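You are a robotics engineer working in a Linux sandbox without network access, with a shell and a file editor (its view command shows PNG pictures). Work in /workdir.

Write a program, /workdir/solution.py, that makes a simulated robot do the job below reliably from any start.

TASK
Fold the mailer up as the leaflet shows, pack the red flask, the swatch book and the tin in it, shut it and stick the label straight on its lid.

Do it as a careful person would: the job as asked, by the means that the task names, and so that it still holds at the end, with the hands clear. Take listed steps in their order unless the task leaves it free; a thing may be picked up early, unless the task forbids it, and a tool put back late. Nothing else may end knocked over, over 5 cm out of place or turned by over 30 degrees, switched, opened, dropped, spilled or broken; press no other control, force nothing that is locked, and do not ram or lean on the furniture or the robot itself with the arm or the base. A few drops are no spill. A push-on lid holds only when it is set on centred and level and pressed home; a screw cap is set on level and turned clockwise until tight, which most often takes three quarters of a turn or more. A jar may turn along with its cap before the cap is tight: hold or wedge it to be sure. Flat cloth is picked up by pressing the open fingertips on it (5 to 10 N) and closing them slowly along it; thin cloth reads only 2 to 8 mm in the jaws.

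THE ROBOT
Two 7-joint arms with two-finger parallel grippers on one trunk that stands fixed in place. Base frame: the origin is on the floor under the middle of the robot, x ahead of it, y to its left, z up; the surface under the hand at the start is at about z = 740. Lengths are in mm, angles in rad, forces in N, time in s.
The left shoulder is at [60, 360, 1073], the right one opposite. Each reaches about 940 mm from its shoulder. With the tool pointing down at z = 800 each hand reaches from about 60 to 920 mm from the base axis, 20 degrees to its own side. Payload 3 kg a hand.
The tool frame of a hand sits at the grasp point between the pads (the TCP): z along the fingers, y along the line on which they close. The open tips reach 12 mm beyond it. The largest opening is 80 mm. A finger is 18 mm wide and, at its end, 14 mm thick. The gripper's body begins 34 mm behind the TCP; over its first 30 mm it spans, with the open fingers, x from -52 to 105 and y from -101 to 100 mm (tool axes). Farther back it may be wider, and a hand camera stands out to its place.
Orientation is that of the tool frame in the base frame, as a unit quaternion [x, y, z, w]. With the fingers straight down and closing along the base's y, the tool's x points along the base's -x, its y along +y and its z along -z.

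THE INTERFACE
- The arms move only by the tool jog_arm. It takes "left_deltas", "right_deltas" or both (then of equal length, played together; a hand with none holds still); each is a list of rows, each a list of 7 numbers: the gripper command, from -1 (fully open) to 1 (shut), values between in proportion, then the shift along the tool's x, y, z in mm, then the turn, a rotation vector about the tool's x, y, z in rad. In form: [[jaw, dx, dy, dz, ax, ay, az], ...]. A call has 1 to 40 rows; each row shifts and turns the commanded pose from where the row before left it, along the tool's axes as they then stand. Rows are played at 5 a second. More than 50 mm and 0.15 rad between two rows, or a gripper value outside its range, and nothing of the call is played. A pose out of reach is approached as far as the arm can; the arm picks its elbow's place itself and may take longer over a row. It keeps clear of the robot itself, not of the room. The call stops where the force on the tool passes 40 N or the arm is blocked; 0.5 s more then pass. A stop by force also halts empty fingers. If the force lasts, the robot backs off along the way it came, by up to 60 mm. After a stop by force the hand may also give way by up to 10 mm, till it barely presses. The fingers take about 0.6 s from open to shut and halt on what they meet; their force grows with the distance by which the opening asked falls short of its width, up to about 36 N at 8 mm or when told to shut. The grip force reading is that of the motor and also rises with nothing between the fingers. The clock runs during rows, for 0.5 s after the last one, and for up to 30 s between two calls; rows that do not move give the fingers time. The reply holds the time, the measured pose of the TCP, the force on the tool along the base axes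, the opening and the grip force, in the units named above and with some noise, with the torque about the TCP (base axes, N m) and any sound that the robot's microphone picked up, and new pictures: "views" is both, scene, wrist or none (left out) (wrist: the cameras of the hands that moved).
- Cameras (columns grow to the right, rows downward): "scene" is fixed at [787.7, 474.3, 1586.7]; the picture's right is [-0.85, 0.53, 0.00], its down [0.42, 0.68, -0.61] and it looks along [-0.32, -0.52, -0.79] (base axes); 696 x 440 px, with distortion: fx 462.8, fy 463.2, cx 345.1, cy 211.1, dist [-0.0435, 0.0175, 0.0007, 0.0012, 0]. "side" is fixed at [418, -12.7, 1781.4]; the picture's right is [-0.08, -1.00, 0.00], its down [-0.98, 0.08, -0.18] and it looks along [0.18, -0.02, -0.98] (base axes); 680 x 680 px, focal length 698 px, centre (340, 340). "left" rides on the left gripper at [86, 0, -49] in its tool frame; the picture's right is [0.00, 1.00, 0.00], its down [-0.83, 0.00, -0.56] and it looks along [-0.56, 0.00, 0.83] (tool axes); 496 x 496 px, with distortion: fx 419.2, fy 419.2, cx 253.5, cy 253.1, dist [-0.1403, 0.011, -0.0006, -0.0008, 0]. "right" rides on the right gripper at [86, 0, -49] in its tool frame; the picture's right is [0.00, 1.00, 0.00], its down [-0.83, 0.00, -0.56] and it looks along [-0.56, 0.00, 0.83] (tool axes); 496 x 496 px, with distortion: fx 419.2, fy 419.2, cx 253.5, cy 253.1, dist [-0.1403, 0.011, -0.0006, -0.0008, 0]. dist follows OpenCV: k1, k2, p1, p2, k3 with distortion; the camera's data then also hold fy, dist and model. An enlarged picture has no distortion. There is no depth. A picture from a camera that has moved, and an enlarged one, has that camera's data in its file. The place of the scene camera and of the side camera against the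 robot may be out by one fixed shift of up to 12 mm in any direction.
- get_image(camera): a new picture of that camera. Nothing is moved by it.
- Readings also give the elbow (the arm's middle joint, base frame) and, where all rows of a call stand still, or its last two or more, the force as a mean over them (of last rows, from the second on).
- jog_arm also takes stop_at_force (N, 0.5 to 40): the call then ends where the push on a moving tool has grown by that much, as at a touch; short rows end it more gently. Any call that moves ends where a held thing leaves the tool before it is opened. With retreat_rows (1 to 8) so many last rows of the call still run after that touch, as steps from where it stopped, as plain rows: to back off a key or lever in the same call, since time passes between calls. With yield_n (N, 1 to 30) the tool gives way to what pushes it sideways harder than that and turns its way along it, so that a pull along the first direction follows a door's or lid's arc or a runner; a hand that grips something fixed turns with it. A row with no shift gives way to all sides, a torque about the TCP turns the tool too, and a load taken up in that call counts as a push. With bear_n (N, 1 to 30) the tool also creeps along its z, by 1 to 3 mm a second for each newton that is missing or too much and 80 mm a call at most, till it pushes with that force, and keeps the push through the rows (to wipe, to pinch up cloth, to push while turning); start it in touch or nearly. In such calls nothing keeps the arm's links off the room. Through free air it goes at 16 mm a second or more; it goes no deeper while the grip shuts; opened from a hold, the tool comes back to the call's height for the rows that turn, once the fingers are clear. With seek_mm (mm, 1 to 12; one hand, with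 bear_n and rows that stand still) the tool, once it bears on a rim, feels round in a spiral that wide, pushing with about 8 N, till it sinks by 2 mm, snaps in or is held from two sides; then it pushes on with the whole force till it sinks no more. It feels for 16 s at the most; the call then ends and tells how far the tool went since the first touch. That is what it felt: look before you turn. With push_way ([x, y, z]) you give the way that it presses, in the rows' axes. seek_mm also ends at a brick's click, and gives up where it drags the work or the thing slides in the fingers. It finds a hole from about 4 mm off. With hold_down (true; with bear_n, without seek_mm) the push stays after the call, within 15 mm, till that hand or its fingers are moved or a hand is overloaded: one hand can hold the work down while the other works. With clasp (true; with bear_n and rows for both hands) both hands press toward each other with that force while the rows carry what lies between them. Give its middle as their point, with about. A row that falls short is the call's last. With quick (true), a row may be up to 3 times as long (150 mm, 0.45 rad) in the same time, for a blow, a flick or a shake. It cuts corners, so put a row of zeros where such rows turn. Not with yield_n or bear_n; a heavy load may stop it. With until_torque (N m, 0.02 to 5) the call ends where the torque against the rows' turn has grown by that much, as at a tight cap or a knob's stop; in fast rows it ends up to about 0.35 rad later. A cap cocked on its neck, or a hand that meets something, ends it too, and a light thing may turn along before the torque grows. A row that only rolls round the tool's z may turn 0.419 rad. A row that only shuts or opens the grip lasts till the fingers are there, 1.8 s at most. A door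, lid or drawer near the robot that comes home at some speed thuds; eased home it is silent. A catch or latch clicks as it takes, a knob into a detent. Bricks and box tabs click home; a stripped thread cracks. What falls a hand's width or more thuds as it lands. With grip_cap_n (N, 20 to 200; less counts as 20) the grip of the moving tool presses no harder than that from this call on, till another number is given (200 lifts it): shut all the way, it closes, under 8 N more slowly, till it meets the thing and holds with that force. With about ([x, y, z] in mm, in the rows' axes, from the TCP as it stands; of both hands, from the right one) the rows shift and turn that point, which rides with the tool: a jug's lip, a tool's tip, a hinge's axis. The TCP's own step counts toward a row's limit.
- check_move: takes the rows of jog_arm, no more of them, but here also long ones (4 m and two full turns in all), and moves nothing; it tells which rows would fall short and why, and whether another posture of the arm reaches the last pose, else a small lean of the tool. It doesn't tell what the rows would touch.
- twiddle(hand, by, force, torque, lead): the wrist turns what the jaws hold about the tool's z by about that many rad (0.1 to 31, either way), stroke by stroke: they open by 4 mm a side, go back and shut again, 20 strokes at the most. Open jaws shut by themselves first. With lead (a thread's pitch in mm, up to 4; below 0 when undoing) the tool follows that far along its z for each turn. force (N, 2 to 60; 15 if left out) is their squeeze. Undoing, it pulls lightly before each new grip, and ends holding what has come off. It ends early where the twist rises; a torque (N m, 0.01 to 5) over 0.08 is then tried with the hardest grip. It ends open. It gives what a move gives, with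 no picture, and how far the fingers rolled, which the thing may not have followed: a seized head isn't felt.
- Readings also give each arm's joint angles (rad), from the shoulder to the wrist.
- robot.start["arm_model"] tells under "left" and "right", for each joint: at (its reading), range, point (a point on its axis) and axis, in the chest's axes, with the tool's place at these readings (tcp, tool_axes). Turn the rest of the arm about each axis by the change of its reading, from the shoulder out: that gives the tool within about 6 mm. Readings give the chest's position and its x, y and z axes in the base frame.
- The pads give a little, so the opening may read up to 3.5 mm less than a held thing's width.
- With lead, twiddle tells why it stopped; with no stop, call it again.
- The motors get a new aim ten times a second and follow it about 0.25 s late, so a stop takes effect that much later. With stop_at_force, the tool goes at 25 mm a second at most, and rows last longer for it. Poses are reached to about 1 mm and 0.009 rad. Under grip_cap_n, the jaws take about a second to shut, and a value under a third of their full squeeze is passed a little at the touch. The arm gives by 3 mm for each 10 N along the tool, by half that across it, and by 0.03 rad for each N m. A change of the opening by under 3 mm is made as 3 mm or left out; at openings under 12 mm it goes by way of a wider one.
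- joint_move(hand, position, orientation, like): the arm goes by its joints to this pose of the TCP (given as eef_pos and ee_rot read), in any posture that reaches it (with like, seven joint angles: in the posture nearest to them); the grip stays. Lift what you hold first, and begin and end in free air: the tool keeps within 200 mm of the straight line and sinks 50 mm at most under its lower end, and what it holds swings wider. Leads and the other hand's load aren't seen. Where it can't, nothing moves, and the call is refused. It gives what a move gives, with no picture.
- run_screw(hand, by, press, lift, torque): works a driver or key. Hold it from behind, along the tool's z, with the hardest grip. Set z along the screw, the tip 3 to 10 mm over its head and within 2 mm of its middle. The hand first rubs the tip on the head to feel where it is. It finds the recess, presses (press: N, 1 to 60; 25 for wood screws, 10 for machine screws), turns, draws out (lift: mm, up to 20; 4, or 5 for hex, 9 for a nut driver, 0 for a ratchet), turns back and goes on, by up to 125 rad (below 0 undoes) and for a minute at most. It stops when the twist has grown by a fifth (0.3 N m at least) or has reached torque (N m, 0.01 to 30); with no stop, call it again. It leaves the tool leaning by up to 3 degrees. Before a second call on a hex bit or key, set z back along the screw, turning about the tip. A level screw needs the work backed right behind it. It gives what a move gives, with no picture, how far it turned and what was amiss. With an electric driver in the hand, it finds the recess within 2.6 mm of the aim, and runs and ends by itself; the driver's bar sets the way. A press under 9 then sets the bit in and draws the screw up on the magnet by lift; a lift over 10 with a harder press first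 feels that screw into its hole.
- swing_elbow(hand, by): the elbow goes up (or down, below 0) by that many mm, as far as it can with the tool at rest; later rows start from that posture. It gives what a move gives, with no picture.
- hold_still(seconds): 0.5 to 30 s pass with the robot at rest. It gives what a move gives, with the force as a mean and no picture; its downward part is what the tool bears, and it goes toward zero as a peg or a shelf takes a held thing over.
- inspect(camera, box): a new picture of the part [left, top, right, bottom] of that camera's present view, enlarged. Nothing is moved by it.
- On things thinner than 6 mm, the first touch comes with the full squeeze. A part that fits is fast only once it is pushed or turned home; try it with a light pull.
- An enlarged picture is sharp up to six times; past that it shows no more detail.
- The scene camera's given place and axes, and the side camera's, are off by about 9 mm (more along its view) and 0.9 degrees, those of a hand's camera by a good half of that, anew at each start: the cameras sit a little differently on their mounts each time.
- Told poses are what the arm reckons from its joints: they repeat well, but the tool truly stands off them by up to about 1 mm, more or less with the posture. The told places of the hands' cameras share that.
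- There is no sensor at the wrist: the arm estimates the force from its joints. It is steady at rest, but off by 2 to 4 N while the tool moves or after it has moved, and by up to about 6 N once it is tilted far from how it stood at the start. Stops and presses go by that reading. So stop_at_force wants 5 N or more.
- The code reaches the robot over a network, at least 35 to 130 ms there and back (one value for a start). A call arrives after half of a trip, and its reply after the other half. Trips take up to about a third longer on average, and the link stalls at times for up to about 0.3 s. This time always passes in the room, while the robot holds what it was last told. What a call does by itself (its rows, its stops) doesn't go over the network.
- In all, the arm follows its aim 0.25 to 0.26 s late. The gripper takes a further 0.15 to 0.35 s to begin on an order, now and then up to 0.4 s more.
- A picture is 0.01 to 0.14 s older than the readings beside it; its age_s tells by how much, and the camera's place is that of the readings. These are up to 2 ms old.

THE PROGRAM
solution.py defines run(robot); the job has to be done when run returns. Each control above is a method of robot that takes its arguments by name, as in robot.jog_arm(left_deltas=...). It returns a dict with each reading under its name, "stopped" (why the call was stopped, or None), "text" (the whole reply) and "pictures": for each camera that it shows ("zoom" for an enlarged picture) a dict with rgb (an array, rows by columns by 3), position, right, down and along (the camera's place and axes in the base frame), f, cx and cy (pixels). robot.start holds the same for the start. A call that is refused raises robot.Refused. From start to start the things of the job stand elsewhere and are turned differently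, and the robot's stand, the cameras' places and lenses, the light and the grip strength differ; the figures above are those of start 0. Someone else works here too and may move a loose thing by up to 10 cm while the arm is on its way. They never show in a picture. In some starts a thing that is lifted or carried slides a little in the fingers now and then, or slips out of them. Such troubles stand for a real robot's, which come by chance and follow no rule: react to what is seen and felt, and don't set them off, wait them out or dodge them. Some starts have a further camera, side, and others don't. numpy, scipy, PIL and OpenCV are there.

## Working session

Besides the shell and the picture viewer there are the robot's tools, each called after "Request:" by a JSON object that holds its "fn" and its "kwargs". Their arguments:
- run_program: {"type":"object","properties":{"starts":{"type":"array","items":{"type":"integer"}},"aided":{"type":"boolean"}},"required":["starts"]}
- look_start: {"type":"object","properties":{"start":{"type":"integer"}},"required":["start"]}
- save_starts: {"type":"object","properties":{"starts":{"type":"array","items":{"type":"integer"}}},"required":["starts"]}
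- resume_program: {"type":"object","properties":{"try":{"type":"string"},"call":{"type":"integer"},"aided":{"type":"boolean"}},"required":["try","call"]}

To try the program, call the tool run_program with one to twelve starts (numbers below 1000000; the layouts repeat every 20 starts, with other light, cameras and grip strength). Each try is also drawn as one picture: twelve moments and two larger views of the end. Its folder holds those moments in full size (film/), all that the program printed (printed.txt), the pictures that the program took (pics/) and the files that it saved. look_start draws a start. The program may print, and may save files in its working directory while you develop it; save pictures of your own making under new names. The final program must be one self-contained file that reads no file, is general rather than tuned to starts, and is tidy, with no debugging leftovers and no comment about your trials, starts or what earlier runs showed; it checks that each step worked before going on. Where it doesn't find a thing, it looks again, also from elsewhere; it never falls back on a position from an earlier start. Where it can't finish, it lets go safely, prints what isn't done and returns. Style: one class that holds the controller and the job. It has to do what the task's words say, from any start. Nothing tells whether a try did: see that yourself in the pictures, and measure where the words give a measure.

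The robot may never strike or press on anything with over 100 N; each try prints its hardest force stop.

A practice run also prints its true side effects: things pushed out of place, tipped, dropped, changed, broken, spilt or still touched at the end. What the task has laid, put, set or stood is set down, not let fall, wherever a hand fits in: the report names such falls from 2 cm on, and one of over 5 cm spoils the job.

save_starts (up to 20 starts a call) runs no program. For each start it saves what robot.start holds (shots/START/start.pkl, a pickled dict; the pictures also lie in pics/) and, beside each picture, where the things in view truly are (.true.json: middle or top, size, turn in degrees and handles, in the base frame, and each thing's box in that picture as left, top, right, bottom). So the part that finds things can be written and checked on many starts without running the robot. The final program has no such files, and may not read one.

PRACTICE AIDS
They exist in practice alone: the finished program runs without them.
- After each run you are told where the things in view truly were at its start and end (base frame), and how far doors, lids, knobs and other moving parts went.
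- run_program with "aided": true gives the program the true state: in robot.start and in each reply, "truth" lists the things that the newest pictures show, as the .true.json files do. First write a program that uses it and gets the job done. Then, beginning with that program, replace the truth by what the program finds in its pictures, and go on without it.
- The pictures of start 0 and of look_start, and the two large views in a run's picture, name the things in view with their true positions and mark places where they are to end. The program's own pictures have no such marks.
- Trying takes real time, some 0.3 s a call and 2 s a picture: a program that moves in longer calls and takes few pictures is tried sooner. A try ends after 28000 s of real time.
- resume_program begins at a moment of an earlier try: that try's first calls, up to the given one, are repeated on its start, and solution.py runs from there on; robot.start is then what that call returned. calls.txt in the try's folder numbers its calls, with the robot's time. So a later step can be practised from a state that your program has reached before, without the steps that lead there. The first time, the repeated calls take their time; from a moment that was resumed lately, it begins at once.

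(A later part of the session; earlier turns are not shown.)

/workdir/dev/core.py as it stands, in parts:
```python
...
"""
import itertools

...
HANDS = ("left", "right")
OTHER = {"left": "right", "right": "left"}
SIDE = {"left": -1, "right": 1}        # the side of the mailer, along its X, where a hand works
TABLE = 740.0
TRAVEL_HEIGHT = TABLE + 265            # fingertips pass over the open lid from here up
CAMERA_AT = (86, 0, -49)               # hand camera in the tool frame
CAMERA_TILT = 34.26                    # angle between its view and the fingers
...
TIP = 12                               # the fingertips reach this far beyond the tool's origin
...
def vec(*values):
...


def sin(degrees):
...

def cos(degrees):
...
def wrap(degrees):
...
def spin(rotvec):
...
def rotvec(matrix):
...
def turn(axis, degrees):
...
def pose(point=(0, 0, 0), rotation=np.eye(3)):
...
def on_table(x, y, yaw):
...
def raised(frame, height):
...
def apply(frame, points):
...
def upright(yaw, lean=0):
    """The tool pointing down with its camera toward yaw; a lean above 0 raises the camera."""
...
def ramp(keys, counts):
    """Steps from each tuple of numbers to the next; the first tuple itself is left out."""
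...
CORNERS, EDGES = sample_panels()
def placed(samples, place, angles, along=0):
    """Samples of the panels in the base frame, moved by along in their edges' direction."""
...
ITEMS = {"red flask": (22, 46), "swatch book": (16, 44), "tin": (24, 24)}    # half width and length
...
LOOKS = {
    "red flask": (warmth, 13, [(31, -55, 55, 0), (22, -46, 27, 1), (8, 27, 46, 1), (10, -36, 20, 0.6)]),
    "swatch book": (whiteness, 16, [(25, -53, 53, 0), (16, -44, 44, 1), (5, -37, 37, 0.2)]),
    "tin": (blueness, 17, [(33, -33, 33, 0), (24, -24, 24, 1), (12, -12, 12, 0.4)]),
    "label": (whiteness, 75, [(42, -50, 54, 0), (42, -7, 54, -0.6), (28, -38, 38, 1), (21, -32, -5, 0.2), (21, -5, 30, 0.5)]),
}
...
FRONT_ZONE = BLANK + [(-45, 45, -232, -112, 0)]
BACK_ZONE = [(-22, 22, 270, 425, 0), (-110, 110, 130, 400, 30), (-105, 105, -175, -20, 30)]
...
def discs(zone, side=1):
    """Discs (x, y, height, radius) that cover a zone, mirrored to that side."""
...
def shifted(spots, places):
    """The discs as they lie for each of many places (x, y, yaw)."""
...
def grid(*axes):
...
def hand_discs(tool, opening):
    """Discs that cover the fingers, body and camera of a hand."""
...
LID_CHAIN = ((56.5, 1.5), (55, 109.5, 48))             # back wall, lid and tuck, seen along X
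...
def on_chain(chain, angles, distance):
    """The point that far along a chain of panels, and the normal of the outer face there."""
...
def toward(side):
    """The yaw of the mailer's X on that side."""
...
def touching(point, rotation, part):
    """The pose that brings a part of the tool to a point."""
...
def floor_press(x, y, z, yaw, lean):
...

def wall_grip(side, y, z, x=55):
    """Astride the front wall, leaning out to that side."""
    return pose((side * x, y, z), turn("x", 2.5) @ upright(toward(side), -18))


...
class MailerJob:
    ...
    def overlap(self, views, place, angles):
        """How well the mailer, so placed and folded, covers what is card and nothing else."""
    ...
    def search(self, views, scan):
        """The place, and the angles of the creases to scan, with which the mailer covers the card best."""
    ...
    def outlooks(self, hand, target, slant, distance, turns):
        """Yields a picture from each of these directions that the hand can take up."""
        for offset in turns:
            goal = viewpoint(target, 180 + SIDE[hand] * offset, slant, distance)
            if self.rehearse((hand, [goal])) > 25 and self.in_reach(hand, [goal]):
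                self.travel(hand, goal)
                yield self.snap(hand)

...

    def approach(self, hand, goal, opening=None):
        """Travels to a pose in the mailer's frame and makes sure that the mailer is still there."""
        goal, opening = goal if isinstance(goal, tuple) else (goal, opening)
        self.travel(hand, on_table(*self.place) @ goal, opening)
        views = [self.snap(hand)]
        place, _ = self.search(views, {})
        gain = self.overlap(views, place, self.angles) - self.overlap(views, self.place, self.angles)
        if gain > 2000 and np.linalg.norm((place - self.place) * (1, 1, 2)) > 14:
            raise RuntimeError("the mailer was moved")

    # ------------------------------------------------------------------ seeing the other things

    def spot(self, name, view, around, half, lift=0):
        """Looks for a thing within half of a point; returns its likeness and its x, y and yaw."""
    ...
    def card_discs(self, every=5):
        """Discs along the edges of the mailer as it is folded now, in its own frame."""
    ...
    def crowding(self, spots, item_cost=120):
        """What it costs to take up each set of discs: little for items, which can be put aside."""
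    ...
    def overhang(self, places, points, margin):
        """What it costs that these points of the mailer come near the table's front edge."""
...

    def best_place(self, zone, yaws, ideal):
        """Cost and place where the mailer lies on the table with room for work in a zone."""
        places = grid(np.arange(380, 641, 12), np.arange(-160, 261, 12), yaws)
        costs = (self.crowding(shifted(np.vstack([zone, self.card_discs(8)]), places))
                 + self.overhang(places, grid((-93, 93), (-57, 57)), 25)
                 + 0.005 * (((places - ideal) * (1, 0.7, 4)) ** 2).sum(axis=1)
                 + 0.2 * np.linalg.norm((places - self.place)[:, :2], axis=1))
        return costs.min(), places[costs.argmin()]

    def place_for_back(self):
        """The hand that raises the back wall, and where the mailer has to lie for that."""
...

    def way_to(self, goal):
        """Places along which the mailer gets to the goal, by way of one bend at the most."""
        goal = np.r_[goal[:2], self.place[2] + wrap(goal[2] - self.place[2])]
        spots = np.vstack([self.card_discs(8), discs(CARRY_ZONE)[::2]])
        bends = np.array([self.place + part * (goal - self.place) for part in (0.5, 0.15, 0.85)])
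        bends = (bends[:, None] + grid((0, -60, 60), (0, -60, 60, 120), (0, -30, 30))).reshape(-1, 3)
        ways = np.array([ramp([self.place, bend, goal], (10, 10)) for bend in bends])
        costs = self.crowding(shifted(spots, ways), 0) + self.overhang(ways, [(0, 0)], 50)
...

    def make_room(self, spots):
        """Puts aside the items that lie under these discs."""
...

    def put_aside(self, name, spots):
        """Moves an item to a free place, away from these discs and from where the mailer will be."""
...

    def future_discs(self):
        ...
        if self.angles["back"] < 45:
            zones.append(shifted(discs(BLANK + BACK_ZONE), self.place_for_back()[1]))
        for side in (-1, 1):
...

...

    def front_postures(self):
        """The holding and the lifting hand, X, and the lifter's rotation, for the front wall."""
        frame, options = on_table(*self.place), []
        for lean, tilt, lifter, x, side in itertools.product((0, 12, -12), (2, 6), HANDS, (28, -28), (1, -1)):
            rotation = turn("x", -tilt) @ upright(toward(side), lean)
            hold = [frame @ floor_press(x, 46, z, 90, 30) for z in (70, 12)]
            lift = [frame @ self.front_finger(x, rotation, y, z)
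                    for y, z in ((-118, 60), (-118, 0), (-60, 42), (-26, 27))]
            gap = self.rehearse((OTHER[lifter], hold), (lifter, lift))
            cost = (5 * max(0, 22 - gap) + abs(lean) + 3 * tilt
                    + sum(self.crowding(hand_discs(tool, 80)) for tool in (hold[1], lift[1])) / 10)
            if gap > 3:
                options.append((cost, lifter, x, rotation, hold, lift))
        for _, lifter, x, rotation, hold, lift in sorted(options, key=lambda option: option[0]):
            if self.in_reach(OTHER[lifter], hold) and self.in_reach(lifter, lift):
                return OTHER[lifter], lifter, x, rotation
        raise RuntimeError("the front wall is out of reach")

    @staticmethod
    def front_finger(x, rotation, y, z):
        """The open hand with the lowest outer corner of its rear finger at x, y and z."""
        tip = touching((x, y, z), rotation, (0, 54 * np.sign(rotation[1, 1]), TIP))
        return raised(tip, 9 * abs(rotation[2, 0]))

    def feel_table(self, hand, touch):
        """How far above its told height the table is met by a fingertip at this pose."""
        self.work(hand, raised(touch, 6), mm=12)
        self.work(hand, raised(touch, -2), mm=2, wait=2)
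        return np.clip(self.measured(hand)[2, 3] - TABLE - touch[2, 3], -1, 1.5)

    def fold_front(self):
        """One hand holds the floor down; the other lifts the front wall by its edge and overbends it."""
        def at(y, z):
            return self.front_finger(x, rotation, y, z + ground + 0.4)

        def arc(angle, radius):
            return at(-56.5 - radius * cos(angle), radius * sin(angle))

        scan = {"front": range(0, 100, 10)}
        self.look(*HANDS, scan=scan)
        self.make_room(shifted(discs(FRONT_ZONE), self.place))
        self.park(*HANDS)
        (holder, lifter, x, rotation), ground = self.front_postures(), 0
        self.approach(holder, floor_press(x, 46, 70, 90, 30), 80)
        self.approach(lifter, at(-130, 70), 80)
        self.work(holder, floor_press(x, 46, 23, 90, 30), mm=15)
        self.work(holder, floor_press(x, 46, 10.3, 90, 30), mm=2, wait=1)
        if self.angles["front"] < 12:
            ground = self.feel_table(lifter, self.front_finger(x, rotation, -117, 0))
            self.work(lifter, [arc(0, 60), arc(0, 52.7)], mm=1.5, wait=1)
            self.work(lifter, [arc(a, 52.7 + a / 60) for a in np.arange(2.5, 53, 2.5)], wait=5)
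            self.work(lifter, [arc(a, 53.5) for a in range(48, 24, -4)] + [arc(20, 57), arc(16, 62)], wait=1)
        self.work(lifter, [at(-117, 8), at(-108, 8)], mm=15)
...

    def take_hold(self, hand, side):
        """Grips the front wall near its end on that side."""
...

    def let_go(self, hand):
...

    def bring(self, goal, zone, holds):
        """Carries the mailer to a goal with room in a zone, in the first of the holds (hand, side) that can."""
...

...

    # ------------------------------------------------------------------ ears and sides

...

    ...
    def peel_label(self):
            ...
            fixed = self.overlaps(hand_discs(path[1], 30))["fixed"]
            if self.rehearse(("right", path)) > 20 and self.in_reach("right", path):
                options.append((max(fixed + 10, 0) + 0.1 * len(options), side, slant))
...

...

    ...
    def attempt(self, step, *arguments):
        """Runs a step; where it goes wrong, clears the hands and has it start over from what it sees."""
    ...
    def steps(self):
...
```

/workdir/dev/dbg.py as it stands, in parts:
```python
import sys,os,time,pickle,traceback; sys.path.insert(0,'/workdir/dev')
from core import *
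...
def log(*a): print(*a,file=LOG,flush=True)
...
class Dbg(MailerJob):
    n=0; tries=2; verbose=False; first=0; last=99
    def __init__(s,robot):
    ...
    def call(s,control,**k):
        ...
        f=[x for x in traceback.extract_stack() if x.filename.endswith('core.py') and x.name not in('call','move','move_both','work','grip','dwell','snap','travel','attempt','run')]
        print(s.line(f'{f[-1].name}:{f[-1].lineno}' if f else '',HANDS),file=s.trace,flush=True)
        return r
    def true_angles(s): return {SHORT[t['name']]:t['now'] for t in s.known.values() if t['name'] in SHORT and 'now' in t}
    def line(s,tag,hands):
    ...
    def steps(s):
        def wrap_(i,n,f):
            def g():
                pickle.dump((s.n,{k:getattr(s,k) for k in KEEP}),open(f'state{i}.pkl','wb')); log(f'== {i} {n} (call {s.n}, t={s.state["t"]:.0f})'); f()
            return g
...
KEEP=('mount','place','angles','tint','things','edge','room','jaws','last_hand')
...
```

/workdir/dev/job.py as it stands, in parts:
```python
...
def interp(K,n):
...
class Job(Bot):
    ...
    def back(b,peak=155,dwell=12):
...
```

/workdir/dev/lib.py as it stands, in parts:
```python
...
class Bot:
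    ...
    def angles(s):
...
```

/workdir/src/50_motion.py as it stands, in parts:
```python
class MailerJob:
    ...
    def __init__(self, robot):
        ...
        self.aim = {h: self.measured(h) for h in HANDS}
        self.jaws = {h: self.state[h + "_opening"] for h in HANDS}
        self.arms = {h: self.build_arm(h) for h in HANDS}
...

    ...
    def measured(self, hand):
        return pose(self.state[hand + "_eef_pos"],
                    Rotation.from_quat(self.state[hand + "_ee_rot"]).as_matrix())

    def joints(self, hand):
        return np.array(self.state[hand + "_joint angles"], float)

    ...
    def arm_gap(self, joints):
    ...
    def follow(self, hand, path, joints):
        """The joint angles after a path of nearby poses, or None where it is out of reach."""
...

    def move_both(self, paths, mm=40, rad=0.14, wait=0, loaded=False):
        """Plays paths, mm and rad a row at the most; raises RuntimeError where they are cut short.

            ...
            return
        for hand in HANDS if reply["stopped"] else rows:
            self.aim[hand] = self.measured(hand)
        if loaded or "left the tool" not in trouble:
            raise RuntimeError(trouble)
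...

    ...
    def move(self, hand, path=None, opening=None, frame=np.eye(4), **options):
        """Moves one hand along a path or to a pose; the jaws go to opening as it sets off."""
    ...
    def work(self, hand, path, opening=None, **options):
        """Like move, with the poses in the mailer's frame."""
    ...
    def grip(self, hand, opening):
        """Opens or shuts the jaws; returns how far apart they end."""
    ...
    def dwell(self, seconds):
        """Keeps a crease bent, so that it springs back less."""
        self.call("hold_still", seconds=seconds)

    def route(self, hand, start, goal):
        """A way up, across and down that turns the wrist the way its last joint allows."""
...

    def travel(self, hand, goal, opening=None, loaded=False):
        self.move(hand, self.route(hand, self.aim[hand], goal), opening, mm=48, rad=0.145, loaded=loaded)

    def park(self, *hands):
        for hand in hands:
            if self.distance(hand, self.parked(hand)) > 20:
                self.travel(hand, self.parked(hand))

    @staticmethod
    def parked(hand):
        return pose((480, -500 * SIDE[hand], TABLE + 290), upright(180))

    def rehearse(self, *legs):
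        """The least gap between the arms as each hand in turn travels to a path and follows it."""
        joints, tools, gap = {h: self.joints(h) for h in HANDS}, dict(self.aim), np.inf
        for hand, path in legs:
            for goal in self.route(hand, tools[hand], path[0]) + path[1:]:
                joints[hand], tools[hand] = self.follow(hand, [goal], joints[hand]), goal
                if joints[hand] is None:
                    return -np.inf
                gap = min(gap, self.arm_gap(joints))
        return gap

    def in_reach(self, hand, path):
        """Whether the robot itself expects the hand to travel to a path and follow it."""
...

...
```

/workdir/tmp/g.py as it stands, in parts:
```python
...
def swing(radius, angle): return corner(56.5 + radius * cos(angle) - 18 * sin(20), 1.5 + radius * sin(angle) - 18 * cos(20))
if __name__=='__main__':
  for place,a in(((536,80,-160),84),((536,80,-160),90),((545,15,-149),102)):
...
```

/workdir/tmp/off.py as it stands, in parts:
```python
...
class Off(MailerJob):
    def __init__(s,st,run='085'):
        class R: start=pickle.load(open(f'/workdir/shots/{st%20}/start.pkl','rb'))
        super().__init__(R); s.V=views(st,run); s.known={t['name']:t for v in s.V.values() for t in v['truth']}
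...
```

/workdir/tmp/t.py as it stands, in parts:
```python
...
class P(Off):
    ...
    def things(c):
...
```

```bash
cd /workdir; python3 - <<'E'
import re
def sub(f,a,b):
    s=open(f).read(); assert s.count(a)==1,(f,a,s.count(a)); open(f,'w').write(s.replace(a,b))
def cut(f,a,b,new):
    s=open(f).read(); i=s.index(a); k=s.index(b,i) if b else len(s); open(f,'w').write(s[:i]+new+s[k:])
M='src/50_motion.py'
cut(M,'    def travel(','    def park(','''    def travel(self, hand, goal, opening=None, loaded=False):
        """Goes to a pose by way of the travel height, and makes up for what the robot cut off on the way."""
        def arrived():
            error = np.linalg.inv(self.measured(hand)) @ goal
            return np.linalg.norm(error[:3, 3]) < 2.5 and np.linalg.norm(rotvec(error[:3, :3])) < 0.02

        self.move(hand, self.route(hand, self.aim[hand], goal), opening, mm=48, rad=0.145, loaded=loaded)
        if not arrived():
            self.dwell(0.5)
        if not arrived():
            self.aim[hand] = self.measured(hand)
            self.move(hand, goal, loaded=loaded)

    def feel(self, hand, start, way, reach=10):
        """How far a hand goes from a pose along a way, both in the mailer's frame, until it is held back."""
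        direction, lags = turn("z", self.place[2]) @ way, []
        for distance in range(reach):
            self.work(hand, pose(distance * vec(*way)) @ start, mm=3, wait=1)
            lags.append((self.aim[hand] - self.measured(hand))[:3, 3] @ direction)
            if lags[-1] - lags[0] > 1.3:
                return distance - (lags[-1] - lags[0])
        raise RuntimeError("nothing is felt where it is expected")

''')
cut(M,'    def in_reach(',None,'''    def in_reach(self, *legs):
        """Whether the robot itself expects each hand in turn to travel to a path and follow it."""
        rows = {hand: [] for hand, _ in legs}
        for hand, path in legs:
            way = self.route(hand, self.aim[hand], path[0])[::-len(legs)][::-1] + path[1:]
            moves = self.rows({hand: way}, 2000, 2)[0][hand]
            for other in rows:
                rows[other] += moves if other == hand else [[1 - self.jaws[other] / 40] + [0.0] * 6] * len(moves)
        try:
            return "fall short" not in self.robot.check_move(**{h + "_deltas": rows[h][:40] for h in rows})["text"]
        except self.robot.Refused:
            return True

    def withdraw(self):
        """Lets go and brings both hands clear, the one that moved last first."""
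        hands = (self.last_hand, OTHER[self.last_hand])
        for hand in hands:
            if self.measured(hand)[2, 3] < TRAVEL_HEIGHT - 60:
                with contextlib.suppress(RuntimeError):
                    if self.state[hand + "_opening"] > 1.5:
                        self.grip(hand, min(80, self.state[hand + "_opening"] + 14))
                with contextlib.suppress(RuntimeError):
                    self.move(hand, self.aim[hand] @ pose((0, 0, -30)), mm=10)
        for hand in hands * 3:
            try:
                self.park(hand)
            except RuntimeError:
                away = (self.measured(hand) - self.measured(OTHER[hand]))[:3, 3] * (1, 1, 0)
                with contextlib.suppress(RuntimeError):
                    self.move(hand, pose(40 * away / (np.linalg.norm(away) + 1)) @ self.aim[hand], mm=10)
''')
sub(M,'''        for hand in HANDS if reply["stopped"] else rows:
            self.aim[hand] = self.measured(hand)
''','''        for hand in HANDS if reply["stopped"] else rows:
            self.aim[hand] = self.measured(hand)
''')
sub('src/10_head.py','import itertools','import contextlib\nimport itertools')
S='src/60_see.py'
sub(S,'self.in_reach(hand, [goal])','self.in_reach((hand, [goal]))')
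sub('src/85_close.py','self.in_reach("right", path)','self.in_reach(("right", path))')
cut(S,'    def approach(',None,'''    def approach(self, hand, goal, opening=None):
        """Travels to a pose in the mailer's frame and makes sure that the mailer is still there."""
        goal, opening = goal if isinstance(goal, tuple) else (goal, opening)
        self.travel(hand, on_table(*self.place) @ goal, opening)
        views, before = [self.snap(hand)], self.place
        place, _ = self.search(views, {})
        gain = self.overlap(views, place, self.angles) - self.overlap(views, before, self.angles)
        if gain > 1500 and np.linalg.norm((place - before) * (1, 1, 2)) > 10:
            self.look(hand)
            if np.linalg.norm((self.place - before) * (1, 1, 2)) > 15:
                raise RuntimeError("the mailer was moved")
            self.travel(hand, on_table(*self.place) @ goal)
''')
P='src/45_poses.py'
sub(P,'def wall_grip(','''def front_finger(x, rotation, y, z):
    """The open hand with the lowest outer corner of its rear finger at x, y and z."""
    tip = touching((x, y, z), rotation, (0, 54 * np.sign(rotation[1, 1]), TIP))
    return raised(tip, 9 * abs(rotation[2, 0]))


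def tuck_edge(side, back, lid, tuck, squeeze):
    """The shut fingers' side against the free edge of the tuck."""
    (y, z), normal = on_chain(LID_CHAIN, (back, lid, tuck), 212.5)
    return pose((0, y + 1.5 * normal[0] + 14 - squeeze, z - 1.5 + TIP), upright(toward(side)))


def behind_lid(y, z, lean=28):
    """The shut fingers' tip at y and z, leaning away from the box."""
    return touching((0, y, z), upright(90, -lean), (-7, 0, TIP))


def lid_swing(angle, radius=None):
    """The shut fingers under the tuck, at an angle round the foot of the back wall."""
    radius = radius or np.interp(angle, (6, 25, 60, 90, 105), (210, 209, 206, 200, 198))
    return behind_lid(56.5 + radius * cos(angle) - 18 * sin(20), 1.5 + radius * sin(angle) - 18 * cos(20), 20)


def back_push(angle):
    point, normal = on_chain(LID_CHAIN, (angle,), 45)
    return behind_lid(*(point + 1.5 * normal), np.interp(angle, (90, 160), (28, 24)))


def back_hold(y, z):
    return floor_press(0, y, z, -90, 24)


def wall_grip(''')
L='src/70_plan.py'
cut(L,'    def best_place(','    def way_to(','''    def rate_places(self, zone, yaws, ideal):
        """Places on the table, and what each costs for work in a zone."""
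        places = np.vstack([grid(np.arange(380, 641, 12), np.arange(-160, 261, 12), yaws), self.place])
        places[-1, 2] = np.clip(ideal[2] + wrap(self.place[2] - ideal[2]), min(yaws), max(yaws))
        way = np.linalg.norm((places - self.place)[:, :2], axis=1) + 2 * np.abs(wrap(places[:, 2] - self.place[2]))
        costs = (self.crowding(shifted(np.vstack([zone, self.card_discs(8)]), places))
                 + self.overhang(places, grid((-93, 93), (-57, 57)), 25)
                 + 0.005 * (((places - ideal) * (1, 0.7, 4)) ** 2).sum(axis=1) + 0.3 * way + 20 * (way > 4))
        return places, costs

    def places_for_back(self):
        """Hands to raise the back wall with and places of the mailer for it, the best first."""
        options = []
        for hand in HANDS:
            ideal = vec(470, -50 * SIDE[hand], -90 - 42 * SIDE[hand])
            places, costs = self.rate_places(discs(BACK_ZONE), ideal[2] + np.arange(-32, 33, 8), ideal)
            options += zip(costs, itertools.repeat(hand), places)
        return [option[1:] for option in sorted(options, key=lambda option: option[0])]

    def plan_back(self):
        """The best of those in which both arms reach and keep clear of each other."""
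        failed = []
        for hand, place in self.places_for_back():
            if any(np.abs((place - other) * (1, 1, 4)).max() < 28 for other in failed):
                continue
            frame = on_table(*place)
            hold = [frame @ back_hold(-25, 100), frame @ back_hold(-36, 17)]
            lift = [tuck_edge(SIDE[hand], 0, 0, 0, -12), lid_swing(6, 222), *map(lid_swing, (35, 70, 88, 102, 50)),
                    behind_lid(240, 30), behind_lid(136, 10), back_push(100), back_push(155)]
            legs = (OTHER[hand], hold), (hand, [frame @ tool for tool in lift])
            if self.rehearse(*legs) > 28 and self.in_reach(*legs):
                return hand, place
            failed.append(place)
        raise RuntimeError("there is no place for raising the back wall")

    def place_for(self, zone):
        """Where the mailer has to lie, with its lid away from the robot, for work in a zone."""
        places, costs = self.rate_places(zone, [-90], (520, 30, -90))
        return places[costs.argmin()]

''')
sub('src/75_items.py','self.place_for_back()[1]','self.places_for_back()[0][1]')
F='src/80_fold.py'
cut(F,'    def front_postures(','    def take_hold(','''    def front_postures(self):
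        """The holding and the lifting hand, X, and the lifter's rotation, for the front wall."""
        frame, options = on_table(*self.place), []
        for lean, tilt, lifter, x, side in itertools.product((0, 12, -12), (2, 7), HANDS, (28, -28), (1, -1)):
            rotation = turn("x", -tilt) @ upright(toward(side), lean)
            hold = [frame @ floor_press(x, 46, z, 90, 30) for z in (70, 17)]
            lift = [frame @ front_finger(x, rotation, y, z)
                    for y, z in ((-140, 70), (-118, 0), (-89, 42), (-56, 41), (-26, 27))]
            if tilt < 5 and apply(lift[1], grid((-9, 9), (-54, 54), (TIP,)))[:, 0].min() < ROBOT_FRONT:
                continue
            gap = self.rehearse((OTHER[lifter], hold), (lifter, lift))
            cost = (5 * max(0, 30 - gap) + abs(lean) + 3 * tilt
                    + sum(self.crowding(hand_discs(tool, 80)) for tool in (hold[1], lift[1])) / 10)
            if gap > 3:
                options.append((cost, lifter, x, rotation, hold, lift))
        for _, lifter, x, rotation, hold, lift in sorted(options, key=lambda option: option[0]):
            if self.in_reach((OTHER[lifter], hold), (lifter, lift)):
                return OTHER[lifter], lifter, x, rotation
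        raise RuntimeError("the front wall is out of reach")

    def find_edge(self, hand, touch, way):
        """Feels for the table, and then for an edge of the card along Y in that way.

        touch is the pose that is expected to meet both; returns the shift that makes it do so.
        """
        outside = pose((0, -8 * way, 0)) @ touch
        self.work(hand, raised(outside, 8), mm=12)
        height = 5.1 - self.feel(hand, raised(outside, 4), (0, 0, -1))
        self.work(hand, raised(outside, height + 0.5), wait=1)
        along = self.feel(hand, pose((0, -4 * way, height)) @ touch, (0, way, 0)) - 4
        return pose((0, way * along, height))

    def fold_front(self):
        """One hand holds the floor down; the other lifts the front wall by its edge and overbends it."""
        def at(y, z):
            return shift @ front_finger(x, rotation, y, z)

        def arc(angle, radius):
            return at(-56.5 - radius * cos(angle), radius * sin(angle))

        def hold(z):
            return floor_press(x, 46, z, 90, 30)

        scan = {"front": range(0, 100, 10)}
        self.look(*HANDS, scan=scan)
        self.make_room(shifted(discs(FRONT_ZONE), self.place))
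        self.park(*HANDS)
        (holder, lifter, x, rotation), shift = self.front_postures(), pose((0, 0, 0.5))
        self.approach(holder, hold(70), 80)
        self.approach(lifter, at(-140, 70), 80)
        self.work(holder, hold(23), mm=15)
        self.work(holder, hold(10.3), mm=2, wait=1)
        if self.angles["front"] < 12:
            shift = self.find_edge(lifter, front_finger(x, rotation, -111.5, 0), 1)
            self.work(lifter, [arc(a, 53.5 + a / 100) for a in np.arange(0, 53, 2.5)], wait=5)
            self.work(lifter, [arc(a, 54) for a in range(48, 24, -4)] + [arc(20, 57), arc(16, 62)], wait=1)
        self.work(lifter, [at(-117, 8), at(-108, 8)], mm=15)
        self.work(lifter, [arc(a, np.interp(a, (12, 45, 90), (51, 46, 41))) for a in range(15, 141, 5)], wait=2)
        self.dwell(8)
        self.work(lifter, [arc(a, 41) for a in range(130, 79, -10)] + [at(-100, 42), at(-140, 70)])
        self.work(holder, hold(70), mm=20)
        self.park(lifter)
        self.angles["front"] = 80
        self.look(holder, lifter, scan=scan)
        if self.angles["front"] < 60:
            raise RuntimeError("the front wall isn't up")

''')
cut(F,'    def bring(','    # ------------------------------------------------------------------ ears','''    def is_at(self, place):
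        return np.linalg.norm((place - self.place)[:2]) + 2 * abs(wrap(place[2] - self.place[2])) < 5

    def bring(self, goal, zone, holds):
        """Carries the mailer to a goal with room in a zone, in the first of the holds (hand, side) that can."""
        way = self.way_to(goal)
        self.make_room(np.vstack([*shifted(self.card_discs(3), way), shifted(zone, goal)[0]]))
        self.park(*HANDS)
        for hand, side in holds:
            path = [on_table(*place) @ wall_grip(side, -57.7, 39) for place in [self.place, *way]]
            if self.rehearse((hand, path)) > 20 and self.in_reach((hand, path[::2])):
                break
        else:
            raise RuntimeError("the mailer can't be carried there")
        self.take_hold(hand, side)
        if not self.is_at(goal):
            path = [on_table(*place) @ wall_grip(side, -57.7, 39) for place in [self.place, *way]]
            self.move(hand, path, mm=15, rad=0.08, loaded=True)
            self.place = np.r_[goal[:2], wrap(goal[2])]
            self.work(hand, wall_grip(side, -57.7, 36), mm=2, wait=1)
        return hand

    def fold_back(self):
        """Lifts the lid by its edge, raises the back wall under it in two goes and overbends it."""
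        scan = {"back": range(0, 100, 10), "lid": range(-20, 50, 10), "front": range(50, 100, 10)}
        if self.troubled:
            self.look(*HANDS, scan=scan)
        self.park(*HANDS)
        lifter, goal = self.plan_back()
        holder, side = OTHER[lifter], SIDE[lifter]
        if self.is_at(goal):
            self.make_room(shifted(discs(BACK_ZONE), goal))
        else:
            holds = sorted(itertools.product(HANDS, (-1, 1)),
                           key=lambda hold: hold[1] * SIDE[hold[0]] * sin(self.place[2] / 2 + goal[2] / 2))
            self.let_go(self.bring(goal, discs(BACK_ZONE), holds))
            self.look(self.last_hand, OTHER[self.last_hand], scan=scan)
        self.park(holder)
        self.approach(lifter, raised(tuck_edge(side, 0, 0, 0, -12), 60), 0)
        self.approach(holder, back_hold(-25, 100), 80)
        self.work(holder, [back_hold(-15, 50), back_hold(-15, 30), back_hold(-36, 23)], mm=12)
        self.work(holder, back_hold(-36, 9.5), mm=2, wait=1)
        if self.angles["back"] + self.angles["lid"] < 10:
            shift = self.find_edge(lifter, tuck_edge(side, 0, 0, 0, 0), -1)
            keys = ramp([(0, 0, 0, 1.3), (4, 4, 1.4, 1.3), (7, 8, 3, 1.8), (7, 38, 5, 1.3), (3, 16, 2, 1.3)], (6, 3, 8, 4))
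            path = [shift @ tuck_edge(side, *key) for key in keys]
            self.work(lifter, path[:17], wait=2)
            self.work(lifter, path[17:] + [raised(tuck_edge(side, 0, 0, 0, -12), 43)])
        if self.angles["back"] < 25:
            self.work(lifter, [behind_lid(290, 36, 20), lid_swing(6, 222), lid_swing(6, 214),
                               *map(lid_swing, (8, 10, 13, 16, 20, 25, *range(30, 103, 6)))], wait=2)
            self.work(lifter, [lid_swing(a, 198) for a in range(96, 40, -8)] + [behind_lid(240, 110, 20)])
        self.work(lifter, behind_lid(240, 30))
        self.work(lifter, [behind_lid(y, z) for y, z in ((190, 12), (136, 10), (115, 27), (88, 41), (68, 46))], mm=15)
        self.work(lifter, [back_push(a) for a in np.linspace(85, 155, 18)], wait=2)
        self.dwell(12)
        self.work(lifter, [back_push(a) for a in range(140, 79, -10)] + [behind_lid(150, 46), behind_lid(220, 60)], wait=2)
        self.work(holder, back_hold(-36, 30), mm=10)
        self.work(holder, [back_hold(-15, 32), back_hold(-20, 70), back_hold(-60, 120)])
        self.angles.update(back=84, lid=-12, front=70)
        self.park(holder)
        self.look(lifter, holder, scan=scan)
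        if self.angles["back"] < 72:
            raise RuntimeError("the back wall isn't up")

''')
sub('src/10_head.py','CAMERA_AT =',"ROBOT_FRONT = 178                      # nearer to the robot than this, fingertips keep off the table's level\nCAMERA_AT =")
D='dev/dbg.py'
cut(D,'    def feel_table','    def put_aside','''    def find_edge(s,*a):
        g=super().find_edge(*a); log('  edge',g[1:3,3]); return g
    def plan_back(s):
        t=time.time(); r=super().plan_back(); log('  back',r,round(time.time()-t)); return r
''')
E
dev/mk
cat > tmp/dry.py <<'E'
import sys; sys.path.insert(0,'/workdir/dev')
from core import *
import pickle,time,traceback
np.set_printoptions(precision=0,suppress=True,linewidth=200)
class Dry(MailerJob):
    tries=1
    def __init__(s,st):
        class R:
            start=pickle.load(open(f'/workdir/shots/{st%20}/start.pkl','rb'))
            class Refused(Exception): pass
            def check_move(**k): return {'text':''}
        super().__init__(R); s.place,s.things,s.edge,s.room=pickle.load(open(f'/workdir/tmp/map{st}.pkl','rb'))
        s.cmd=dict(s.aim); s.gaps={}; s.t=0; s.width=0; s.pics=0; s.calls=0
    def where(s):
        f=[x for x in traceback.extract_stack() if x.filename.endswith('core.py') and x.name not in('call','move','move_both','work','grip','dwell','snap','travel','attempt','run','approach','carry')]
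        return f[-1].name if f[-1].name not in('park',) else f[-2].name+'.park'
    def call(s,c,**k):
        s.calls+=1
        if c=='hold_still': s.t+=k['seconds']
        if c!='jog_arm': return {'stopped':None,'text':''}
        w=s.where(); s.t+=.7
        for i in range(len(next(iter(k.values())))):
            s.t+=.2
            for h in HANDS:
                if h+'_deltas' in k:
                    r=k[h+'_deltas'][i]; assert np.linalg.norm(r[1:4])<=50 and np.linalg.norm(r[4:])<=.15
                    s.cmd[h]=s.cmd[h]@pose(r[1:4],spin(r[4:])); q=s.follow(h,[s.cmd[h]],s.joints(h))
                    if q is None: s.gaps[w+' REACH '+h]=-99
                    else: s.state[h+'_joint angles']=q
                    s.state[h+'_eef_pos']=s.cmd[h][:3,3]; s.state[h+'_ee_rot']=Rotation.from_matrix(s.cmd[h][:3,:3]).as_quat()
                    s.state[h+'_opening']=max(40-40*r[0],s.width if h=='left' and s.width else 3)
            s.gaps[w]=min(s.gaps.get(w,999),s.arm_gap({h:s.joints(h) for h in HANDS}))
        s.clicked=True
        return {'stopped':None,'text':''}
    def survey(s): s.park(*HANDS)
    def snap(s,h): s.pics+=1
    def feel(s,h,start,way): s.work(h,pose(4*vec(*way))@start); return 4
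    def look(s,*hands,scan=None):
        points = placed(CORNERS, s.place, s.angles)
        target = (points.min(axis=0) + points.max(axis=0)) / 2 * (1, 1, 0.7) + (0, 0, 0.3 * TABLE)
        src=itertools.cycle([s.outlooks(h, target, 30, 440, (65, 125, 95, 30)) for h in hands]); v=[]
        for _ in range(4*len(hands)):
            v+=itertools.islice(next(src),1)
            if len(v)>1: return
        s.gaps['NO LOOK '+str(hands)]=-99
    def approach(s,hand,goal,opening=None):
        goal, opening = goal if isinstance(goal, tuple) else (goal, opening)
        s.travel(hand,on_table(*s.place)@goal,opening); s.pics+=1
    def spot(s,name,*a): return (1,s.things[name]) if name in s.things else (1,s.place)
    def pick_up(s,n): s.width=2*ITEMS[n][0]; return super().pick_up(n)
    def put_aside(s,n,sp): super().put_aside(n,sp); s.width=0; s.o.append('aside '+n)
    def pack(s,n): super().pack(n); s.width=0
    def report(s,t): traceback.print_exc()
    def job(s,first=0,last=99):
        s.o=[]
        for i,(n,f) in list(enumerate(s.steps()))[first:last+1]:
            s.gaps={}; s.attempt(f); bad={k:round(v) for k,v in s.gaps.items() if v<30}
            s.o.append(f'{i}:{s.place}'*(i in(2,3,4,5))+(f' {i}{bad}' if bad else ''))
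        return ' '.join(x for x in s.o if x)
if __name__=='__main__':
    for st in map(int,sys.argv[1:]):
        t=time.time(); j=Dry(st); print(st,j.job(),'| T',round(j.t),'pics',j.pics,'calls',j.calls,'cpu',round(time.time()-t),flush=True)
E
(python3 tmp/dry.py 0 1 2 5 7 > tmp/d1.txt 2>&1 &  python3 tmp/dry.py 10 12 13 16 19 > tmp/d2.txt 2>&1; wait); cat tmp/d1.txt tmp/d2.txt | cut -c1-700
```

```text
Traceback (most recent call last):
  File "/workdir/tmp/dry.py", line 62, in <module>
    t=time.time(); j=Dry(st); print(st,j.job(),'| T',round(j.t),'pics',j.pics,'calls',j.calls,'cpu',round(time.time()-t),flush=True)
                                       ~~~~~^^
  File "/workdir/tmp/dry.py", line 57, in job
    s.gaps={}; s.attempt(f); bad={k:round(v) for k,v in s.gaps.items() if v<30}
               ~~~~~~~~~^^^
  File "/workdir/dev/core.py", line 1635, in attempt
    return step(*arguments)
  File "/workdir/tmp/dry.py", line 35, in survey
    def survey(s): s.park(*HANDS)
                   ~~~~~~^^^^^^^^
  File "/workdir/dev/core.py", line 678, in park
    self.travel(hand, self.parked(hand))
    ~~~~~~~~~~~^^^^^^^^^^^^^^^^^^^^^^^^^
  File "/workdir/dev/core.py", line 658, in travel
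    self.move(hand, self.route(hand, self.aim[hand], goal), opening, mm=48, rad=0.145, loaded=loaded)
    ~~~~~~~~~^^^^^^^^^^^^^^^^^^^^^^^^^^^^^^^^^^^^^^^^^^^^^^^^^^^^^^^^^^^^^^^^^^^^^^^^^^^^^^^^^^^^^^^^
  File "/workdir/dev/core.py", line 617, in move
    self.move_both({hand: [(frame @ p[0], p[1]) if isinstance(p, tuple) else frame @ p for p in path]},
    ~~~~~~~~~~~~~~^^^^^^^^^^^^^^^^^^^^^^^^^^^^^^^^^^^^^^^^^^^^^^^^^^^^^^^^^^^^^^^^^^^^^^^^^^^^^^^^^^^^^
  File "/workdir/dev/core.py", line 587, in move_both
    reply = self.call("jog_arm", **{h + "_deltas": rows[h][first:first + 40] for h in rows})
  File "/workdir/tmp/dry.py", line 21, in call
    w=s.where(); s.t+=.7
  File "/workdir/tmp/dry.py", line 16, in where
    return f[-1].name if f[-1].name not in('park',) else f[-2].name+'.park'
                                                         ~^^^^
IndexError: list index out of range
Traceback (most recent call last):
  File "/workdir/tmp/dry.py", line 62, in <module>
    t=time.time(); j=Dry(st); print(st,j.job(),'| T',round(j.t),'pics',j.pics,'calls',j.calls,'cpu',round(time.time()-t),flush=True)
                                       ~~~~~^^
  File "/workdir/tmp/dry.py", line 57, in job
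    s.gaps={}; s.attempt(f); bad={k:round(v) for k,v in s.gaps.items() if v<30}
               ~~~~~~~~~^^^
  File "/workdir/dev/core.py", line 1635, in attempt
    return step(*arguments)
  File "/workdir/tmp/dry.py", line 35, in survey
    def survey(s): s.park(*HANDS)
                   ~~~~~~^^^^^^^^
  File "/workdir/dev/core.py", line 678, in park
    self.travel(hand, self.parked(hand))
    ~~~~~~~~~~~^^^^^^^^^^^^^^^^^^^^^^^^^
  File "/workdir/dev/core.py", line 658, in travel
    self.move(hand, self.route(hand, self.aim[hand], goal), opening, mm=48, rad=0.145, loaded=loaded)
    ~~~~~~~~~^^^^^^^^^^^^^^^^^^^^^^^^^^^^^^^^^^^^^^^^^^^^^^^^^^^^^^^^^^^^^^^^^^^^^^^^^^^^^^^^^^^^^^^^
  File "/workdir/dev/core.py", line 617, in move
    self.move_both({hand: [(frame @ p[0], p[1]) if isinstance(p, tuple) else frame @ p for p in path]},
    ~~~~~~~~~~~~~~^^^^^^^^^^^^^^^^^^^^^^^^^^^^^^^^^^^^^^^^^^^^^^^^^^^^^^^^^^^^^^^^^^^^^^^^^^^^^^^^^^^^^
  File "/workdir/dev/core.py", line 587, in move_both
    reply = self.call("jog_arm", **{h + "_deltas": rows[h][first:first + 40] for h in rows})
  File "/workdir/tmp/dry.py", line 21, in call
    w=s.where(); s.t+=.7
  File "/workdir/tmp/dry.py", line 16, in where
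    return f[-1].name if f[-1].name not in('park',) else f[-2].name+'.park'
                                                         ~^^^^
IndexError: list index out of range
```

```bash
cd /workdir; sed -i "s/if f\[-1\].name not in('park',) else/if f[-1].name not in('park',) or len(f)<2 else/" tmp/dry.py; export OMP_NUM_THREADS=1 OPENBLAS_NUM_THREADS=1; (python3 tmp/dry.py 0 1 2 5 7 > tmp/d1.txt 2>&1 &  python3 tmp/dry.py 10 12 13 16 19 > tmp/d2.txt 2>&1; wait); cat tmp/d1.txt tmp/d2.txt | cut -c1-700 | grep -v "\^\^" | tail -30
```

```text
12  1{'fold_front': 19} aside tin 2:[392.  80. -40.] 3:[488.  44. -90.] 3{'fold_ear': 2, "NO LOOK ('left',)": -99} aside swatch book 4:[512. 140. -90.] 4{'outlooks': 12, 'roll_in': -26, 'latch': -2, 'let_go': 2} 5:[452.  80. -90.] 5{'roll_over REACH right': -99, 'roll_in': 15, 'latch': 30}  12{'stick_label': 13, 'stick_label REACH right': -99} | T 939 pics 60 calls 317 cpu 18
13 aside red flask  1{'fold_front': 26} aside tin 2:[584.  32. -48.] 3:[548.  32. -90.] 3{'fold_ear': 8} 4:[536.  80. -90.] 4{'outlooks': 17, 'fold_ear': 27, 'roll_in': -21, 'latch': 2, 'let_go': 9} 5:[536.  68. -90.] 5{'roll_in': 14, 'latch': 30}  12{'stick_label': 13} | T 946 pics 62 calls 321 cpu 20
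Traceback (most recent call last):
  File "/workdir/dev/core.py", line 1635, in attempt
    return step(*arguments)
  File "/workdir/dev/core.py", line 1648, in fold_left_ears
    self.fold_ears("left")
  File "/workdir/dev/core.py", line 1413, in fold_ears
    self.hold_for(hand, discs(zone, SIDE[hand]))
  File "/workdir/dev/core.py", line 1389, in hold_for
    self.bring(self.place_for(zone), zone, [(OTHER[hand], -SIDE[hand])])
  File "/workdir/dev/core.py", line 1333, in bring
    raise RuntimeError("the mailer can't be carried there")
RuntimeError: the mailer can't be carried there
Traceback (most recent call last):
  File "/workdir/tmp/dry.py", line 62, in <module>
    t=time.time(); j=Dry(st); print(st,j.job(),'| T',round(j.t),'pics',j.pics,'calls',j.calls,'cpu',round(time.time()-t),flush=True)
  File "/workdir/tmp/dry.py", line 57, in job
    s.gaps={}; s.attempt(f); bad={k:round(v) for k,v in s.gaps.items() if v<30}
  File "/workdir/dev/core.py", line 1635, in attempt
    return step(*arguments)
  File "/workdir/dev/core.py", line 1648, in fold_left_ears
    self.fold_ears("left")
  File "/workdir/dev/core.py", line 1413, in fold_ears
    self.hold_for(hand, discs(zone, SIDE[hand]))
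  File "/workdir/dev/core.py", line 1389, in hold_for
    self.bring(self.place_for(zone), zone, [(OTHER[hand], -SIDE[hand])])
  File "/workdir/dev/core.py", line 1333, in bring
    raise RuntimeError("the mailer can't be carried there")
RuntimeError: the mailer can't be carried there
```

```bash
cd /workdir; cat tmp/d1.txt tmp/d2.txt | grep -v "^ \|^Trace" | cut -c1-500; grep -h "mailer" runs/0{68,70,77,83}*/printed.txt | head -5 | cut -c1-200; ls runs | tail -30 | tr '\n' ' '; grep -h -m3 "box\|pose" runs/068*/log.txt | cut -c1-200
```

```text
0  1{'fold_front': 29} 2:[524.  -4. -56.] 3:[512. -16. -90.] 3{'fold_ear': 24} 4:[512.   8. -90.] 4{'fold_ear': 28, 'roll_in': -3, 'latch': 18, 'let_go': 26} 5:[512. -16. -90.] 5{'roll_in': 9, 'latch': 30}  7{'outlooks': 29}  12{'stick_label': 13} | T 911 pics 60 calls 300 cpu 15
1  1{'fold_front': 27} aside red flask aside tin 2:[440. 116. -40.] 3:[500.  68. -90.] 3{'fold_ear': 4, "NO LOOK ('left',)": -99} 4:[512.  80. -90.] 4{'outlooks': 14, 'roll_in': -30, 'latch': -10, 'let_go': -5} 5:[476.  56. -90.] 5{'roll_in': 15, 'latch': 30}  12{'stick_label': 13} | T 950 pics 60 calls 317 cpu 21
2 aside red flask  1{'fold_front': 22} aside swatch book aside tin 2:[464.  44. -32.] aside red flask 3:[488.  44. -90.] 3{'fold_ear': 8} 4:[488.  44. -90.] 4{'outlooks': 16, 'fold_ear': 17, 'roll_in': -30, 'latch': -13, 'let_go': -8} 5:[464.  20. -90.] 5{'roll_in': 15, 'latch': 30}  8{'pick_up REACH left': -99, 'pack REACH left': -99}  10{'pick_up REACH left': -99, 'pack REACH left': -99}  12{'stick_label': 10, 'stick_label REACH right': -99} | T 973 pics 64 calls 337 cpu 25
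5  1{'fold_front.park': 13, 'fold_front': 12} aside red flask 2:[428.  44. -32.] 2{"NO LOOK ('left', 'right')": -99, 'fold_back': -63, 'fold_back REACH left': -99, 'find_edge REACH left': -99, 'find_edge': -50} 3:[488.  32. -90.] 3{'fold_ear': 8, "NO LOOK ('left',)": -99} 4:[500. 104. -90.] 4{'outlooks': 18, 'roll_in': -24, 'latch': -2, 'let_go': 2} 5:[428.  56. -90.] 5{'roll_in': 15, 'latch': 30}  7{'outlooks': 22}  10{'pick_up REACH left': -99}  12{'stick_label': 13, 'stick_label REACH right':
7 aside swatch book aside red flask 2:[440.  44. -32.] 2{'put_aside REACH left': -99, 'bring.park REACH left': -99, "NO LOOK ('left', 'right')": -99, 'fold_back': -89, 'fold_back REACH left': -99, 'find_edge REACH left': -99, 'find_edge': -52} 3:[488.  32. -90.] 3{'fold_ear': 4, "NO LOOK ('left',)": -99} 4:[500. 104. -90.] 4{'outlooks': 16, 'roll_in': -25, 'latch': -4, 'let_go': 0} 5:[488.  80. -90.] 5{'roll_in': 15, 'latch': 30}  8{'pick_up REACH left': -99, 'pack REACH left': -99}  12{'stick_l
10 aside tin aside red flask  1{'fold_front': 26} aside swatch book 2:[536.  20. -40.] aside red flask 3:[536.  -4. -90.] 3{'fold_ear': 21} 4:[524.  20. -90.] 4{'outlooks': 26, 'fold_ear': 22, 'roll_in': -11, 'latch': 10, 'let_go': 19} 5:[524.  20. -90.] 5{'roll_in': 4, 'latch': 24}  12{'stick_label': 13} | T 985 pics 64 calls 340 cpu 22
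12  1{'fold_front': 19} aside tin 2:[392.  80. -40.] 3:[488.  44. -90.] 3{'fold_ear': 2, "NO LOOK ('left',)": -99} aside swatch book 4:[512. 140. -90.] 4{'outlooks': 12, 'roll_in': -26, 'latch': -2, 'let_go': 2} 5:[452.  80. -90.] 5{'roll_over REACH right': -99, 'roll_in': 15, 'latch': 30}  12{'stick_label': 13, 'stick_label REACH right': -99} | T 939 pics 60 calls 317 cpu 18
13 aside red flask  1{'fold_front': 26} aside tin 2:[584.  32. -48.] 3:[548.  32. -90.] 3{'fold_ear': 8} 4:[536.  80. -90.] 4{'outlooks': 17, 'fold_ear': 27, 'roll_in': -21, 'latch': 2, 'let_go': 9} 5:[536.  68. -90.] 5{'roll_in': 14, 'latch': 30}  12{'stick_label': 13} | T 946 pics 62 calls 321 cpu 20
RuntimeError: the mailer can't be carried there
RuntimeError: the mailer can't be carried there
076_start18 077_start18 078_start18 079_start18 080_start18 081_start18 082_start18 083_start18 084_start0 084_start1 084_start2 084_start3 084_start4 084_start5 084_start6 084_start7 084_start8 084_start9 085_start0 085_start1 085_start10 085_start12 085_start13 085_start16 085_start19 085_start2 085_start5 085_start7 086_start18 086_start5 
```

```bash
cd /workdir; python3 - <<'E'
s=open('dev/dbg.py').read()
s=s.replace("""        print(s.line(f'{f[-1].name}:{f[-1].lineno}' if f else '',HANDS),file=s.trace,flush=True)
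""","""        J={h:s.joints(h) for h in HANDS}
        print(s.line(f'{f[-1].name}:{f[-1].lineno}' if f else '',HANDS),'gap',round(s.arm_gap(J)),file=s.trace,flush=True)
        with open('calls.pkl','ab') as o: pickle.dump(dict(n=s.n,control=control,args=k,fn=f[-1].name if f else '',joints=J,tools={h:s.measured(h) for h in HANDS},place=s.place.copy(),angles=dict(s.angles),mount=s.mount,tint=s.tint,opening={h:s.state[h+'_opening'] for h in HANDS},true=s.true_angles(),known={n:t for n,t in s.known.items() if n in LOOKS or n=='mailer'},pictures=r.get('pictures')),o)
""")
s=s.replace("pickle.dump((s.n,{k:getattr(s,k) for k in KEEP}),open(f'state{i}.pkl','wb')); log(f'== {i} {n} (call {s.n}, t={s.state[\"t\"]:.0f})'); f()",
"pickle.dump((s.n+s.checks,{k:getattr(s,k) for k in KEEP}),open(f'state{i}.pkl','wb')); log(f'== {i} {n} (call {s.n}+{s.checks}, t={s.state[\"t\"]:.0f}, {time.strftime(\"%H:%M\")})'); f()")
s=s.replace("    n=0; tries=2;","    n=0; checks=0; tries=2;")
s=s.replace("    def true_angles(s)","""    def in_reach(s,*legs):
        s.checks+=1; r=super().in_reach(*legs)
        if not r: log('  not in reach',[(h,len(p)) for h,p in legs],traceback.extract_stack()[-2].name)
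        return r
    def true_angles(s)""")
open('dev/dbg.py','w').write(s)
E
tail -3 runs/086_start18/calls.txt; grep -c . runs/086_start18/calls.txt; grep -c check_move runs/086_start18/calls.txt
```

```text
120 259.8 s jog_arm
121 261.0 s jog_arm
122 264.2 s jog_arm
122
18
```

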